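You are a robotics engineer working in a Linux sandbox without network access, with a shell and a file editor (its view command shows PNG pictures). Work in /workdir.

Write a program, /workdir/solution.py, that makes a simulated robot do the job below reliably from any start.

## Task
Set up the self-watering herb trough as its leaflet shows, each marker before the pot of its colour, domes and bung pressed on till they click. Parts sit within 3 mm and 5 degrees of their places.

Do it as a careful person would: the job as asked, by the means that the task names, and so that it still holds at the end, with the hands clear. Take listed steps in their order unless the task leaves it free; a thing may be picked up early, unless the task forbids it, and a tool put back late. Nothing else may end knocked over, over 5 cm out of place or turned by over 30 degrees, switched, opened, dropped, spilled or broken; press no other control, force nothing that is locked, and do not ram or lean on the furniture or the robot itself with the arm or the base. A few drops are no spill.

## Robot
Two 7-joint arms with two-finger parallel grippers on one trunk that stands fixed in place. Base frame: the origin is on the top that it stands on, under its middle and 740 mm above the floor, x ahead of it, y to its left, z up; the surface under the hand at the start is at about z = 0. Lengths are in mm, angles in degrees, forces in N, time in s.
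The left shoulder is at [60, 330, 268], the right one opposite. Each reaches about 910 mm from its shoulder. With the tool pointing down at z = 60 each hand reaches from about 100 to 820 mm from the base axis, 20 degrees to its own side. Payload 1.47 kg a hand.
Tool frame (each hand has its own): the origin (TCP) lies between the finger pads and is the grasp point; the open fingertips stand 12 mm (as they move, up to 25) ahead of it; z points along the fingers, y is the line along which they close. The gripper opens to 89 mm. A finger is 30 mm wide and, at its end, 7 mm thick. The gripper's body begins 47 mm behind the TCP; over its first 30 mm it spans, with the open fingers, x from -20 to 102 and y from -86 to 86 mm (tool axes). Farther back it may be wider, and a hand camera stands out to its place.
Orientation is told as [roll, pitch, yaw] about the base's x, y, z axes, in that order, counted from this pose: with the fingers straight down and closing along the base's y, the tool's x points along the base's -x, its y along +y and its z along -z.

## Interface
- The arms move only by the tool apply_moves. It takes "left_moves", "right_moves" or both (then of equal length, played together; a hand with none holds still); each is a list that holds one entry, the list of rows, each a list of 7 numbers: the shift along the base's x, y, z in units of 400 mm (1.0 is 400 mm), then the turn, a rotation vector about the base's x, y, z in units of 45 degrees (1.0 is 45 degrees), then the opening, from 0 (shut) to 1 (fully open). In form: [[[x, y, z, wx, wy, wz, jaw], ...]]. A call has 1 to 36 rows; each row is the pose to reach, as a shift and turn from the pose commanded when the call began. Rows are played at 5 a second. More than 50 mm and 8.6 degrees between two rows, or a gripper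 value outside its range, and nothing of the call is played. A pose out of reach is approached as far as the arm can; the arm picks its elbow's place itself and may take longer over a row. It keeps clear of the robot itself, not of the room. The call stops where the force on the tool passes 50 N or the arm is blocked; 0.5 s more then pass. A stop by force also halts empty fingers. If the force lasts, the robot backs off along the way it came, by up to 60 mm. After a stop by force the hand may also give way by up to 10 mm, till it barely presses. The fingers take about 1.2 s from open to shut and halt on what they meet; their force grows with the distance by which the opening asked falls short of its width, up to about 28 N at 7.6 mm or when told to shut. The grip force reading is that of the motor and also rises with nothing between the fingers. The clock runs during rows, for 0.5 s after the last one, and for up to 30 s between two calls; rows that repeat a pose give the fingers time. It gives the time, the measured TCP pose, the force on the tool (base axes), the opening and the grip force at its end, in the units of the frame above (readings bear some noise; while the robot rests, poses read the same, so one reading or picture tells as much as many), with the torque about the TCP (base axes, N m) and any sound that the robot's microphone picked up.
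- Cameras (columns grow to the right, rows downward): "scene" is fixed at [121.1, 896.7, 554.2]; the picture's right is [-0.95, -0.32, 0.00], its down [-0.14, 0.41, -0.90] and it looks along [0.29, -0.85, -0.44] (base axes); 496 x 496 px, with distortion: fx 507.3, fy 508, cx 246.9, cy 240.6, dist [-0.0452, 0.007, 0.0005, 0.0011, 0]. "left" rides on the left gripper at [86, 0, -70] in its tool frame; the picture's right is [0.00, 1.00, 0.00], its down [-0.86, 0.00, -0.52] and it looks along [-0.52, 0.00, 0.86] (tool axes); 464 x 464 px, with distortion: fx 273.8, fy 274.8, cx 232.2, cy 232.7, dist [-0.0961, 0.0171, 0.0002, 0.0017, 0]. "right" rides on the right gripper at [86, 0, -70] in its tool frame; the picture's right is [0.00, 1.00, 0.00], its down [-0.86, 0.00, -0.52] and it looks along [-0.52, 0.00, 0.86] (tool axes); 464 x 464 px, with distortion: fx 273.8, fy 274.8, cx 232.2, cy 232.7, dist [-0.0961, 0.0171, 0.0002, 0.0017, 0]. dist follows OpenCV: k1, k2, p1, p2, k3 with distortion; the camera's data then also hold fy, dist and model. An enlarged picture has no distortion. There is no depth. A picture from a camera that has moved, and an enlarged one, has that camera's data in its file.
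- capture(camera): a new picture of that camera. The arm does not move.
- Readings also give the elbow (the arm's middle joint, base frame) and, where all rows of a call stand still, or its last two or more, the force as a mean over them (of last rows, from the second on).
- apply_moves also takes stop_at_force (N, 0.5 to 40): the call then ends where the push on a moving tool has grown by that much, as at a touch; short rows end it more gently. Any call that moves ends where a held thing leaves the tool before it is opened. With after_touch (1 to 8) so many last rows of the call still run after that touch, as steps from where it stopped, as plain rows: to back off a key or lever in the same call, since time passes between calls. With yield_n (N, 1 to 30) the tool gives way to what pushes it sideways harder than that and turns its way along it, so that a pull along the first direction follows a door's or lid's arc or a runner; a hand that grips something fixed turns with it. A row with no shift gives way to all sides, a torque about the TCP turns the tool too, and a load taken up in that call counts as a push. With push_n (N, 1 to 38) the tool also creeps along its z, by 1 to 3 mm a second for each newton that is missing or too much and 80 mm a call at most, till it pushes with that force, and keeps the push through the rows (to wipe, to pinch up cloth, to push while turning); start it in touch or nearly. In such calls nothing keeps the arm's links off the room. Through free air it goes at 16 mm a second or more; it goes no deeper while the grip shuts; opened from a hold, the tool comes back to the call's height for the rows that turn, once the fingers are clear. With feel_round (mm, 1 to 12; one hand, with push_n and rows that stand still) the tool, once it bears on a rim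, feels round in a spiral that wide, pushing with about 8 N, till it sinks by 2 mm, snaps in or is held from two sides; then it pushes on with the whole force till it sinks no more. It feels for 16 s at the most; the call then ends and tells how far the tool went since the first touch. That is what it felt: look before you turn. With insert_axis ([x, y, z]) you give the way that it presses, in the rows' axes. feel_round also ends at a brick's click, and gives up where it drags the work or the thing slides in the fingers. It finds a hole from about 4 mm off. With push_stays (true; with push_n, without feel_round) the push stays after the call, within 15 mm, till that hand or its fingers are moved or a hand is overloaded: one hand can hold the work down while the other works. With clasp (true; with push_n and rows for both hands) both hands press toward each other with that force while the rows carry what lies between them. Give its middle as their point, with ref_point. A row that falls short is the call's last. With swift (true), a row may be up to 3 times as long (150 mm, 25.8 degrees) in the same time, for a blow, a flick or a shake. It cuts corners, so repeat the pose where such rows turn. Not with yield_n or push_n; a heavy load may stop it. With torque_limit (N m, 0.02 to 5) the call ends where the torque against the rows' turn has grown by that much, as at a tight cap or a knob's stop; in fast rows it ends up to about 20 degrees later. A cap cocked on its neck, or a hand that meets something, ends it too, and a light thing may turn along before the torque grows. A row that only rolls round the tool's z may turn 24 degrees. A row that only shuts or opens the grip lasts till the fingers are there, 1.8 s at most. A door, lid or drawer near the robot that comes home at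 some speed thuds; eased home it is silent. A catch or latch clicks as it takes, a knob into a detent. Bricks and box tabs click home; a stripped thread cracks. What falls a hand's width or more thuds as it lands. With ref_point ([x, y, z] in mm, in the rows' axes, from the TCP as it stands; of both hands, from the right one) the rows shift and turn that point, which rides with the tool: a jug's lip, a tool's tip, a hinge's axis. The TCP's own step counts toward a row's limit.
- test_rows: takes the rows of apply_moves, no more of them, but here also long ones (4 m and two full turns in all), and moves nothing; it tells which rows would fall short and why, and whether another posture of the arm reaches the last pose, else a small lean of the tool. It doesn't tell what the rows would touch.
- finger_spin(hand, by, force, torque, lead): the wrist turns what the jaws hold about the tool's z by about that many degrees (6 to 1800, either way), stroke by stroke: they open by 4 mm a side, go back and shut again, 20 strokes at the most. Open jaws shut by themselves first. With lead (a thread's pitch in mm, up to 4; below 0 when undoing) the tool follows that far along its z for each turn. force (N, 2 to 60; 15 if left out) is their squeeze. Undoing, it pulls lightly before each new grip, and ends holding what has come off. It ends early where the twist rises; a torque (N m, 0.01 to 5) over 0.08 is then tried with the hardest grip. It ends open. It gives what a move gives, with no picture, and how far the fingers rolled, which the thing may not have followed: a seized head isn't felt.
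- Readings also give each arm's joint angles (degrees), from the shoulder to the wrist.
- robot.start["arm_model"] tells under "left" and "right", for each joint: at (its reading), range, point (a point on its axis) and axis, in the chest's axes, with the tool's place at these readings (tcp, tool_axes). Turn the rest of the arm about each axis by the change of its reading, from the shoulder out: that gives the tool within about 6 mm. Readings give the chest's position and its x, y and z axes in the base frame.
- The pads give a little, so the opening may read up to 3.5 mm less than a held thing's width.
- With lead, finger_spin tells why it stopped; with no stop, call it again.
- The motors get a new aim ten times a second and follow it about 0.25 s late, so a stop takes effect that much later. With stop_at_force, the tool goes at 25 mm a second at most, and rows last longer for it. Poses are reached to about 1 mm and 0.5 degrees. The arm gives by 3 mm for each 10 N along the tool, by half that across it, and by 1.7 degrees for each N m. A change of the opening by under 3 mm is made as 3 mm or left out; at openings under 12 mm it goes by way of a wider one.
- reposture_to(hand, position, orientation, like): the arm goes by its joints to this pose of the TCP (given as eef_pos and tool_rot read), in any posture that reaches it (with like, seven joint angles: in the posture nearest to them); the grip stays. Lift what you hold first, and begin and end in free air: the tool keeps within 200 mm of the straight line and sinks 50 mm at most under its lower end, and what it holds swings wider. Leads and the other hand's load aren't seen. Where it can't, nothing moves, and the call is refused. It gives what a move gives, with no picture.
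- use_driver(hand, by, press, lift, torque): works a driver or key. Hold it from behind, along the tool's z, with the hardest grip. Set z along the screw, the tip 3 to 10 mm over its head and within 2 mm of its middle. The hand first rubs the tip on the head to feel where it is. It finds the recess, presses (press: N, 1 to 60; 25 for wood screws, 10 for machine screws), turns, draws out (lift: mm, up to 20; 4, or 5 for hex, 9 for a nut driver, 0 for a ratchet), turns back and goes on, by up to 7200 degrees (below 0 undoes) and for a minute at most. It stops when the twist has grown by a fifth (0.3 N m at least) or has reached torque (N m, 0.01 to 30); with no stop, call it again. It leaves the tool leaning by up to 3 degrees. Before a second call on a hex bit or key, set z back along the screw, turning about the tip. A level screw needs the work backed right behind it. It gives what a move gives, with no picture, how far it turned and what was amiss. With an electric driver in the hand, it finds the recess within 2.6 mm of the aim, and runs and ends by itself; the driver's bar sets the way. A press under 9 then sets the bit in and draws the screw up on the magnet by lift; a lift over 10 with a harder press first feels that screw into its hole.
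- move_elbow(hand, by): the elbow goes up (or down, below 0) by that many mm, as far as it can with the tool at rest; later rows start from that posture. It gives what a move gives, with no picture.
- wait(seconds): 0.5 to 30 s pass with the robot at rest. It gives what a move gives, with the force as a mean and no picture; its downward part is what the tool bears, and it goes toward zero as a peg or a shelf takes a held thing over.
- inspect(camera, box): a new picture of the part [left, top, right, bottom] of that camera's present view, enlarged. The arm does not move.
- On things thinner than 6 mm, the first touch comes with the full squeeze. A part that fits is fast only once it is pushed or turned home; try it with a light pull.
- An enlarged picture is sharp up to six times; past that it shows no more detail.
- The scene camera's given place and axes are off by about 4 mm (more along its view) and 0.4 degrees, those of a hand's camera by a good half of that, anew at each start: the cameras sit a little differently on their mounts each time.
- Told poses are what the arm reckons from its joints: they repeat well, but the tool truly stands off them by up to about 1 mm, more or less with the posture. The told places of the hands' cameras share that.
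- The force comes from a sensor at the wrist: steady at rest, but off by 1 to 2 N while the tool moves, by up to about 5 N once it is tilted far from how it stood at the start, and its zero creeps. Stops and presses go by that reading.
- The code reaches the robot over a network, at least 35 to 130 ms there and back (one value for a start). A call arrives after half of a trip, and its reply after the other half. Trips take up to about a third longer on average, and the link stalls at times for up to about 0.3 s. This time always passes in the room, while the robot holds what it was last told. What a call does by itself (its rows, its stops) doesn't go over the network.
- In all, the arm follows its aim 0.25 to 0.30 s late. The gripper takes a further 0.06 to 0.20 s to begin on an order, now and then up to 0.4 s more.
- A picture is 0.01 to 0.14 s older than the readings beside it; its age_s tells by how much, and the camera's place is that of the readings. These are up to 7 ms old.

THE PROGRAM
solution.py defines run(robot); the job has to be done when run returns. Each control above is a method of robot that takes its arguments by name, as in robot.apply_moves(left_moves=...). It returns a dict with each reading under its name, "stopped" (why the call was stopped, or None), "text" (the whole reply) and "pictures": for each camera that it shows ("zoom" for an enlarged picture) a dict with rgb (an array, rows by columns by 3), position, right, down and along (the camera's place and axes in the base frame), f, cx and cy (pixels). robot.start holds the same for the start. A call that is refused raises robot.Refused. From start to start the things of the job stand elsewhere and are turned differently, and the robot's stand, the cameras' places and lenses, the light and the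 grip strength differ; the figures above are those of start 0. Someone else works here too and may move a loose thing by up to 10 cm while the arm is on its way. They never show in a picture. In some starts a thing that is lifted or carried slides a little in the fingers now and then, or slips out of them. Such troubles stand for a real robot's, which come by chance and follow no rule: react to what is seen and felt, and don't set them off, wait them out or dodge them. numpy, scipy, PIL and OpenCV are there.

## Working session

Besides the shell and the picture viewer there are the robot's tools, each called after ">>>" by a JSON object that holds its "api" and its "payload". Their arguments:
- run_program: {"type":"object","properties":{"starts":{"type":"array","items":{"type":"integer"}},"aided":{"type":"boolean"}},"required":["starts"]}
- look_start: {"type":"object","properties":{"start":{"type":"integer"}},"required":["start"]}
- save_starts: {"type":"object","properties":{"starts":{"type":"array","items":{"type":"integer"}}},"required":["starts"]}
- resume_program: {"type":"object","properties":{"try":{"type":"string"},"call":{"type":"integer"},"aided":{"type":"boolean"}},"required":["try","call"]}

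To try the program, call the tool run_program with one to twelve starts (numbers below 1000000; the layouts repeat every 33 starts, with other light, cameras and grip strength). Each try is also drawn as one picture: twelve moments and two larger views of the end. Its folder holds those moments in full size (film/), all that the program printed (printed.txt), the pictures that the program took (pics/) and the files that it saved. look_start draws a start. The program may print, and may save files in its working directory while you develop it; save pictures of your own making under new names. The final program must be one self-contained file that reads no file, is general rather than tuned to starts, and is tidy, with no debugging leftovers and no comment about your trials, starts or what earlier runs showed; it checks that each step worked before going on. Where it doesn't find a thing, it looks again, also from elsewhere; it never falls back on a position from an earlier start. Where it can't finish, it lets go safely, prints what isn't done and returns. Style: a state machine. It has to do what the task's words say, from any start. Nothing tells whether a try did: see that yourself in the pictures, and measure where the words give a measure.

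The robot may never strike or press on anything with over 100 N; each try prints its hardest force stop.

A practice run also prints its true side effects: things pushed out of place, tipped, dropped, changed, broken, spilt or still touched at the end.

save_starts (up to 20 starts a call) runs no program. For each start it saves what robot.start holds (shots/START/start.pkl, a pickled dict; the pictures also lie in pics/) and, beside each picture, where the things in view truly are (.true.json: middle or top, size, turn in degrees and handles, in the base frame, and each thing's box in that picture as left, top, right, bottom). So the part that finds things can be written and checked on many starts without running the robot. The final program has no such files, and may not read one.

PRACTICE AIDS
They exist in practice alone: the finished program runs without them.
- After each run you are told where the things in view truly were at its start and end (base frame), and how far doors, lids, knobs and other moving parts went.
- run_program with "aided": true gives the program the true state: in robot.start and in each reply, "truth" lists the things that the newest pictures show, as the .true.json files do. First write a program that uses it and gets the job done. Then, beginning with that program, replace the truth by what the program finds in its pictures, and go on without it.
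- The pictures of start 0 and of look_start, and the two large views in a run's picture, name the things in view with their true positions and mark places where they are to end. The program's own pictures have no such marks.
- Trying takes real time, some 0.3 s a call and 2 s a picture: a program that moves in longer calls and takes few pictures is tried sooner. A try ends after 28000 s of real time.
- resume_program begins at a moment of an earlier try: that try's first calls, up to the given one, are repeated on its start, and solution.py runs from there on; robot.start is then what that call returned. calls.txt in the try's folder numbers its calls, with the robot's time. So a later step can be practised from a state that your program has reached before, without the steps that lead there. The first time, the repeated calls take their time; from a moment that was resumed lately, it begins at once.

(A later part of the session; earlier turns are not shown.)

>>> {"api": "resume_program", "payload": {"try": "049_start2005", "call": 217, "aided": true}}

```text
start 2005: the program ran to its end; ended at 389 s after 0 calls; force stops 0; side effects: none; picture: runs/063_start2005/film.png
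truly, at the start (base frame, mm): stoneware trough middle [273.0, -33.0, 27.0], turned -97.0 degrees; trough deck middle [431.0, 60.0, 10.0], turned 88.0 degrees; wick stick middle [307.0, 341.0, 39.0], turned -101.0 degrees; basil seedling pot middle [172.0, 182.0, 38.0], turned -152.0 degrees; basil marker middle [277.0, -419.0, 29.0], turned -95.0 degrees; wick stick middle [298.0, 292.0, 39.0], turned -101.0 degrees; mint seedling pot middle [183.0, 411.0, 38.0], turned -2.0 degrees; mint marker middle [290.0, -259.0, 29.0], turned -95.0 degrees; wick stick middle [288.0, 243.0, 39.0], turned -101.0 degrees; thyme seedling pot middle [487.0, 300.0, 38.0], turned 118.0 degrees; thyme marker middle [284.0, -339.0, 29.0], turned -95.0 degrees; level float middle [278.0, 194.0, 48.0], turned -101.0 degrees; seedling dome middle [430.0, -301.0, 32.0], turned 104.0 degrees; seedling dome middle [456.0, -473.0, 32.0], turned -8.0 degrees; seedling dome middle [313.0, -551.0, 32.0], turned -145.0 degrees; filler bung middle [197.0, -300.0, 11.0], turned 73.0 degrees
truly, at the end (base frame, mm): stoneware trough middle [273.0, -33.0, 27.0], turned -97.0 degrees; trough deck middle [275.0, -32.0, 50.0], turned -97.0 degrees; wick stick middle [291.0, -11.0, 42.0], turned -153.0 degrees; basil seedling pot middle [51.0, 161.0, 29.0], turned 118.0 degrees; basil marker middle [277.0, -419.0, 29.0], turned -95.0 degrees; wick stick middle [300.0, 67.0, 42.0], turned -138.0 degrees; mint seedling pot middle [183.0, 411.0, 38.0], turned -2.0 degrees; mint marker middle [290.0, -259.0, 29.0], turned -95.0 degrees; wick stick middle [282.0, -88.0, 42.0], turned -108.0 degrees; thyme seedling pot middle [487.0, 300.0, 38.0], turned 118.0 degrees; thyme marker middle [284.0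, -339.0, 29.0], turned -95.0 degrees; level float middle [287.0, -153.0, 51.0], turned -138.0 degrees; seedling dome middle [430.0, -301.0, 32.0], turned 104.0 degrees; seedling dome middle [456.0, -473.0, 32.0], turned -8.0 degrees; seedling dome middle [313.0, -551.0, 32.0], turned -145.0 degrees; filler bung middle [240.0, -145.0, 51.0], turned -125.0 degrees
stopped in row 4 (left hand): the held thing left the tool; the commanded pose is now the measured one
[('left_eef_pos', [107.7, 170.4, 123.6]), ('left_tool_rot', [0.0, -10.0, 105.0]), ('left_ft_force', [0.2, -0.2, -0.6]), ('left_opening', 51.6), ('left_gripper_force', 0.1), ('right_eef_pos', [343.0, -613.1, 400.1]), ('right_tool_rot', [-0.2, -0.1, 135.0]), ('right_ft_force', [0.1, 0.3, 0.2]), ('right_opening', 0.0), ('right_gripper_force', 20.3)]
[]
```

>>> {"api": "resume_program", "payload": {"try": "056_start3008", "call": 181, "aided": true}}

```text
start 3008: the program ran to its end; ended at 314 s after 0 calls; force stops 0; side effects: none; picture: runs/064_start3008/film.png
truly, at the start (base frame, mm): stoneware trough middle [177.0, -54.0, 27.0], turned 89.0 degrees; trough deck middle [453.0, -140.0, 10.0], turned -85.0 degrees; wick stick middle [345.0, 276.0, 39.0], turned -87.0 degrees; basil seedling pot middle [397.0, 377.0, 38.0], turned -173.0 degrees; basil marker middle [159.0, -468.0, 29.0], turned -111.0 degrees; wick stick middle [347.0, 226.0, 39.0], turned -87.0 degrees; mint seedling pot middle [250.0, 281.0, 38.0], turned -61.0 degrees; mint marker middle [218.0, -319.0, 29.0], turned -111.0 degrees; wick stick middle [350.0, 176.0, 39.0], turned -87.0 degrees; thyme seedling pot middle [548.0, 240.0, 38.0], turned -73.0 degrees; thyme marker middle [188.0, -394.0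, 29.0], turned -111.0 degrees; level float middle [352.0, 126.0, 48.0], turned -87.0 degrees; seedling dome middle [527.0, -378.0, 32.0], turned -63.0 degrees; seedling dome middle [344.0, -580.0, 32.0], turned 102.0 degrees; seedling dome middle [324.0, -266.0, 32.0], turned -32.0 degrees; filler bung middle [297.0, -392.0, 11.0], turned -112.0 degrees
truly, at the end (base frame, mm): stoneware trough middle [177.0, -54.0, 27.0], turned 89.0 degrees; trough deck middle [178.0, -53.0, 50.0], turned -91.0 degrees; wick stick middle [194.0, 49.0, 42.0], turned -148.0 degrees; basil seedling pot middle [373.0, 452.0, 32.0], turned -146.0 degrees; basil marker middle [159.0, -468.0, 29.0], turned -111.0 degrees; wick stick middle [193.0, -30.0, 42.0], turned -155.0 degrees; mint seedling pot middle [250.0, 281.0, 38.0], turned -61.0 degrees; mint marker middle [218.0, -319.0, 29.0], turned -111.0 degrees; wick stick middle [191.0, -107.0, 42.0], turned -119.0 degrees; thyme seedling pot middle [548.0, 240.0, 38.0], turned -73.0 degrees; thyme marker middle [188.0, -394.0, 29.0], turned -111.0 degrees; level float middle [203.0, -172.0, 51.0], turned -102.0 degrees; seedling dome middle [527.0, -378.0, 32.0], turned -63.0 degrees; seedling dome middle [344.0, -580.0, 32.0], turned 102.0 degrees; seedling dome middle [324.0, -266.0, 32.0], turned -32.0 degrees; filler bung middle [155.0, -168.0, 51.0], turned -83.0 degrees
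stopped in row 4 (left hand): the held thing left the tool; the commanded pose is now the measured one
[('left_eef_pos', [397.4, 376.5, 122.3]), ('left_tool_rot', [0.1, -0.1, -165.0]), ('left_ft_force', [0.1, 0.0, -0.3]), ('left_opening', 50.7), ('left_gripper_force', 0.0), ('right_eef_pos', [342.6, -612.9, 400.1]), ('right_tool_rot', [0.0, -0.1, 135.0]), ('right_ft_force', [0.0, 0.2, 0.2]), ('right_opening', 0.0), ('right_gripper_force', 19.5)]
[]
```

```bash
cd /workdir; cp final_solution.py solution.py; cmp solution.py runs/056_start3003/solution.py && echo "final restored"
```

```text
final restored
```

```bash
cd /workdir; cmp solution.py runs/049_start2001/solution.py && cmp solution.py runs/056_start3031/solution.py && echo "solution.py is the file that was tried"; python -m py_compile solution.py && head -17 solution.py; grep -nE "\bopen\(|pickle|truth|imwrite|note\(|print\(|sleep" solution.py; grep -niE "#.*\b(start|trial|run|try|tried)s?\b" solution.py
```

```text
solution.py is the file that was tried
"""Sets up the self-watering herb trough in the order of its leaflet.

Deck, wicks, float, bung, pots, markers, domes: each part is found with the hands' cameras, measured
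again in the fingers, lowered till it bears and looked at in its seat. The bung and the domes are
pressed till they click. A part that has been moved or has fallen is sought and picked up anew.
"""

import functools
import itertools
import re
from collections import Counter
from dataclasses import dataclass, replace

import cv2
import numpy as np
from scipy.spatial.transform import Rotation

789:def footprint(part):
803:    return [footprint(part)]
1251:               for (T, size), (S, _) in itertools.permutations([footprint(a), footprint(b)]))
2177:            print(f"The state '{state.__name__}' broke off: {fault!r}")
2180:    print(f"Not done: {left}" if left else "The herb trough is set up.")
```

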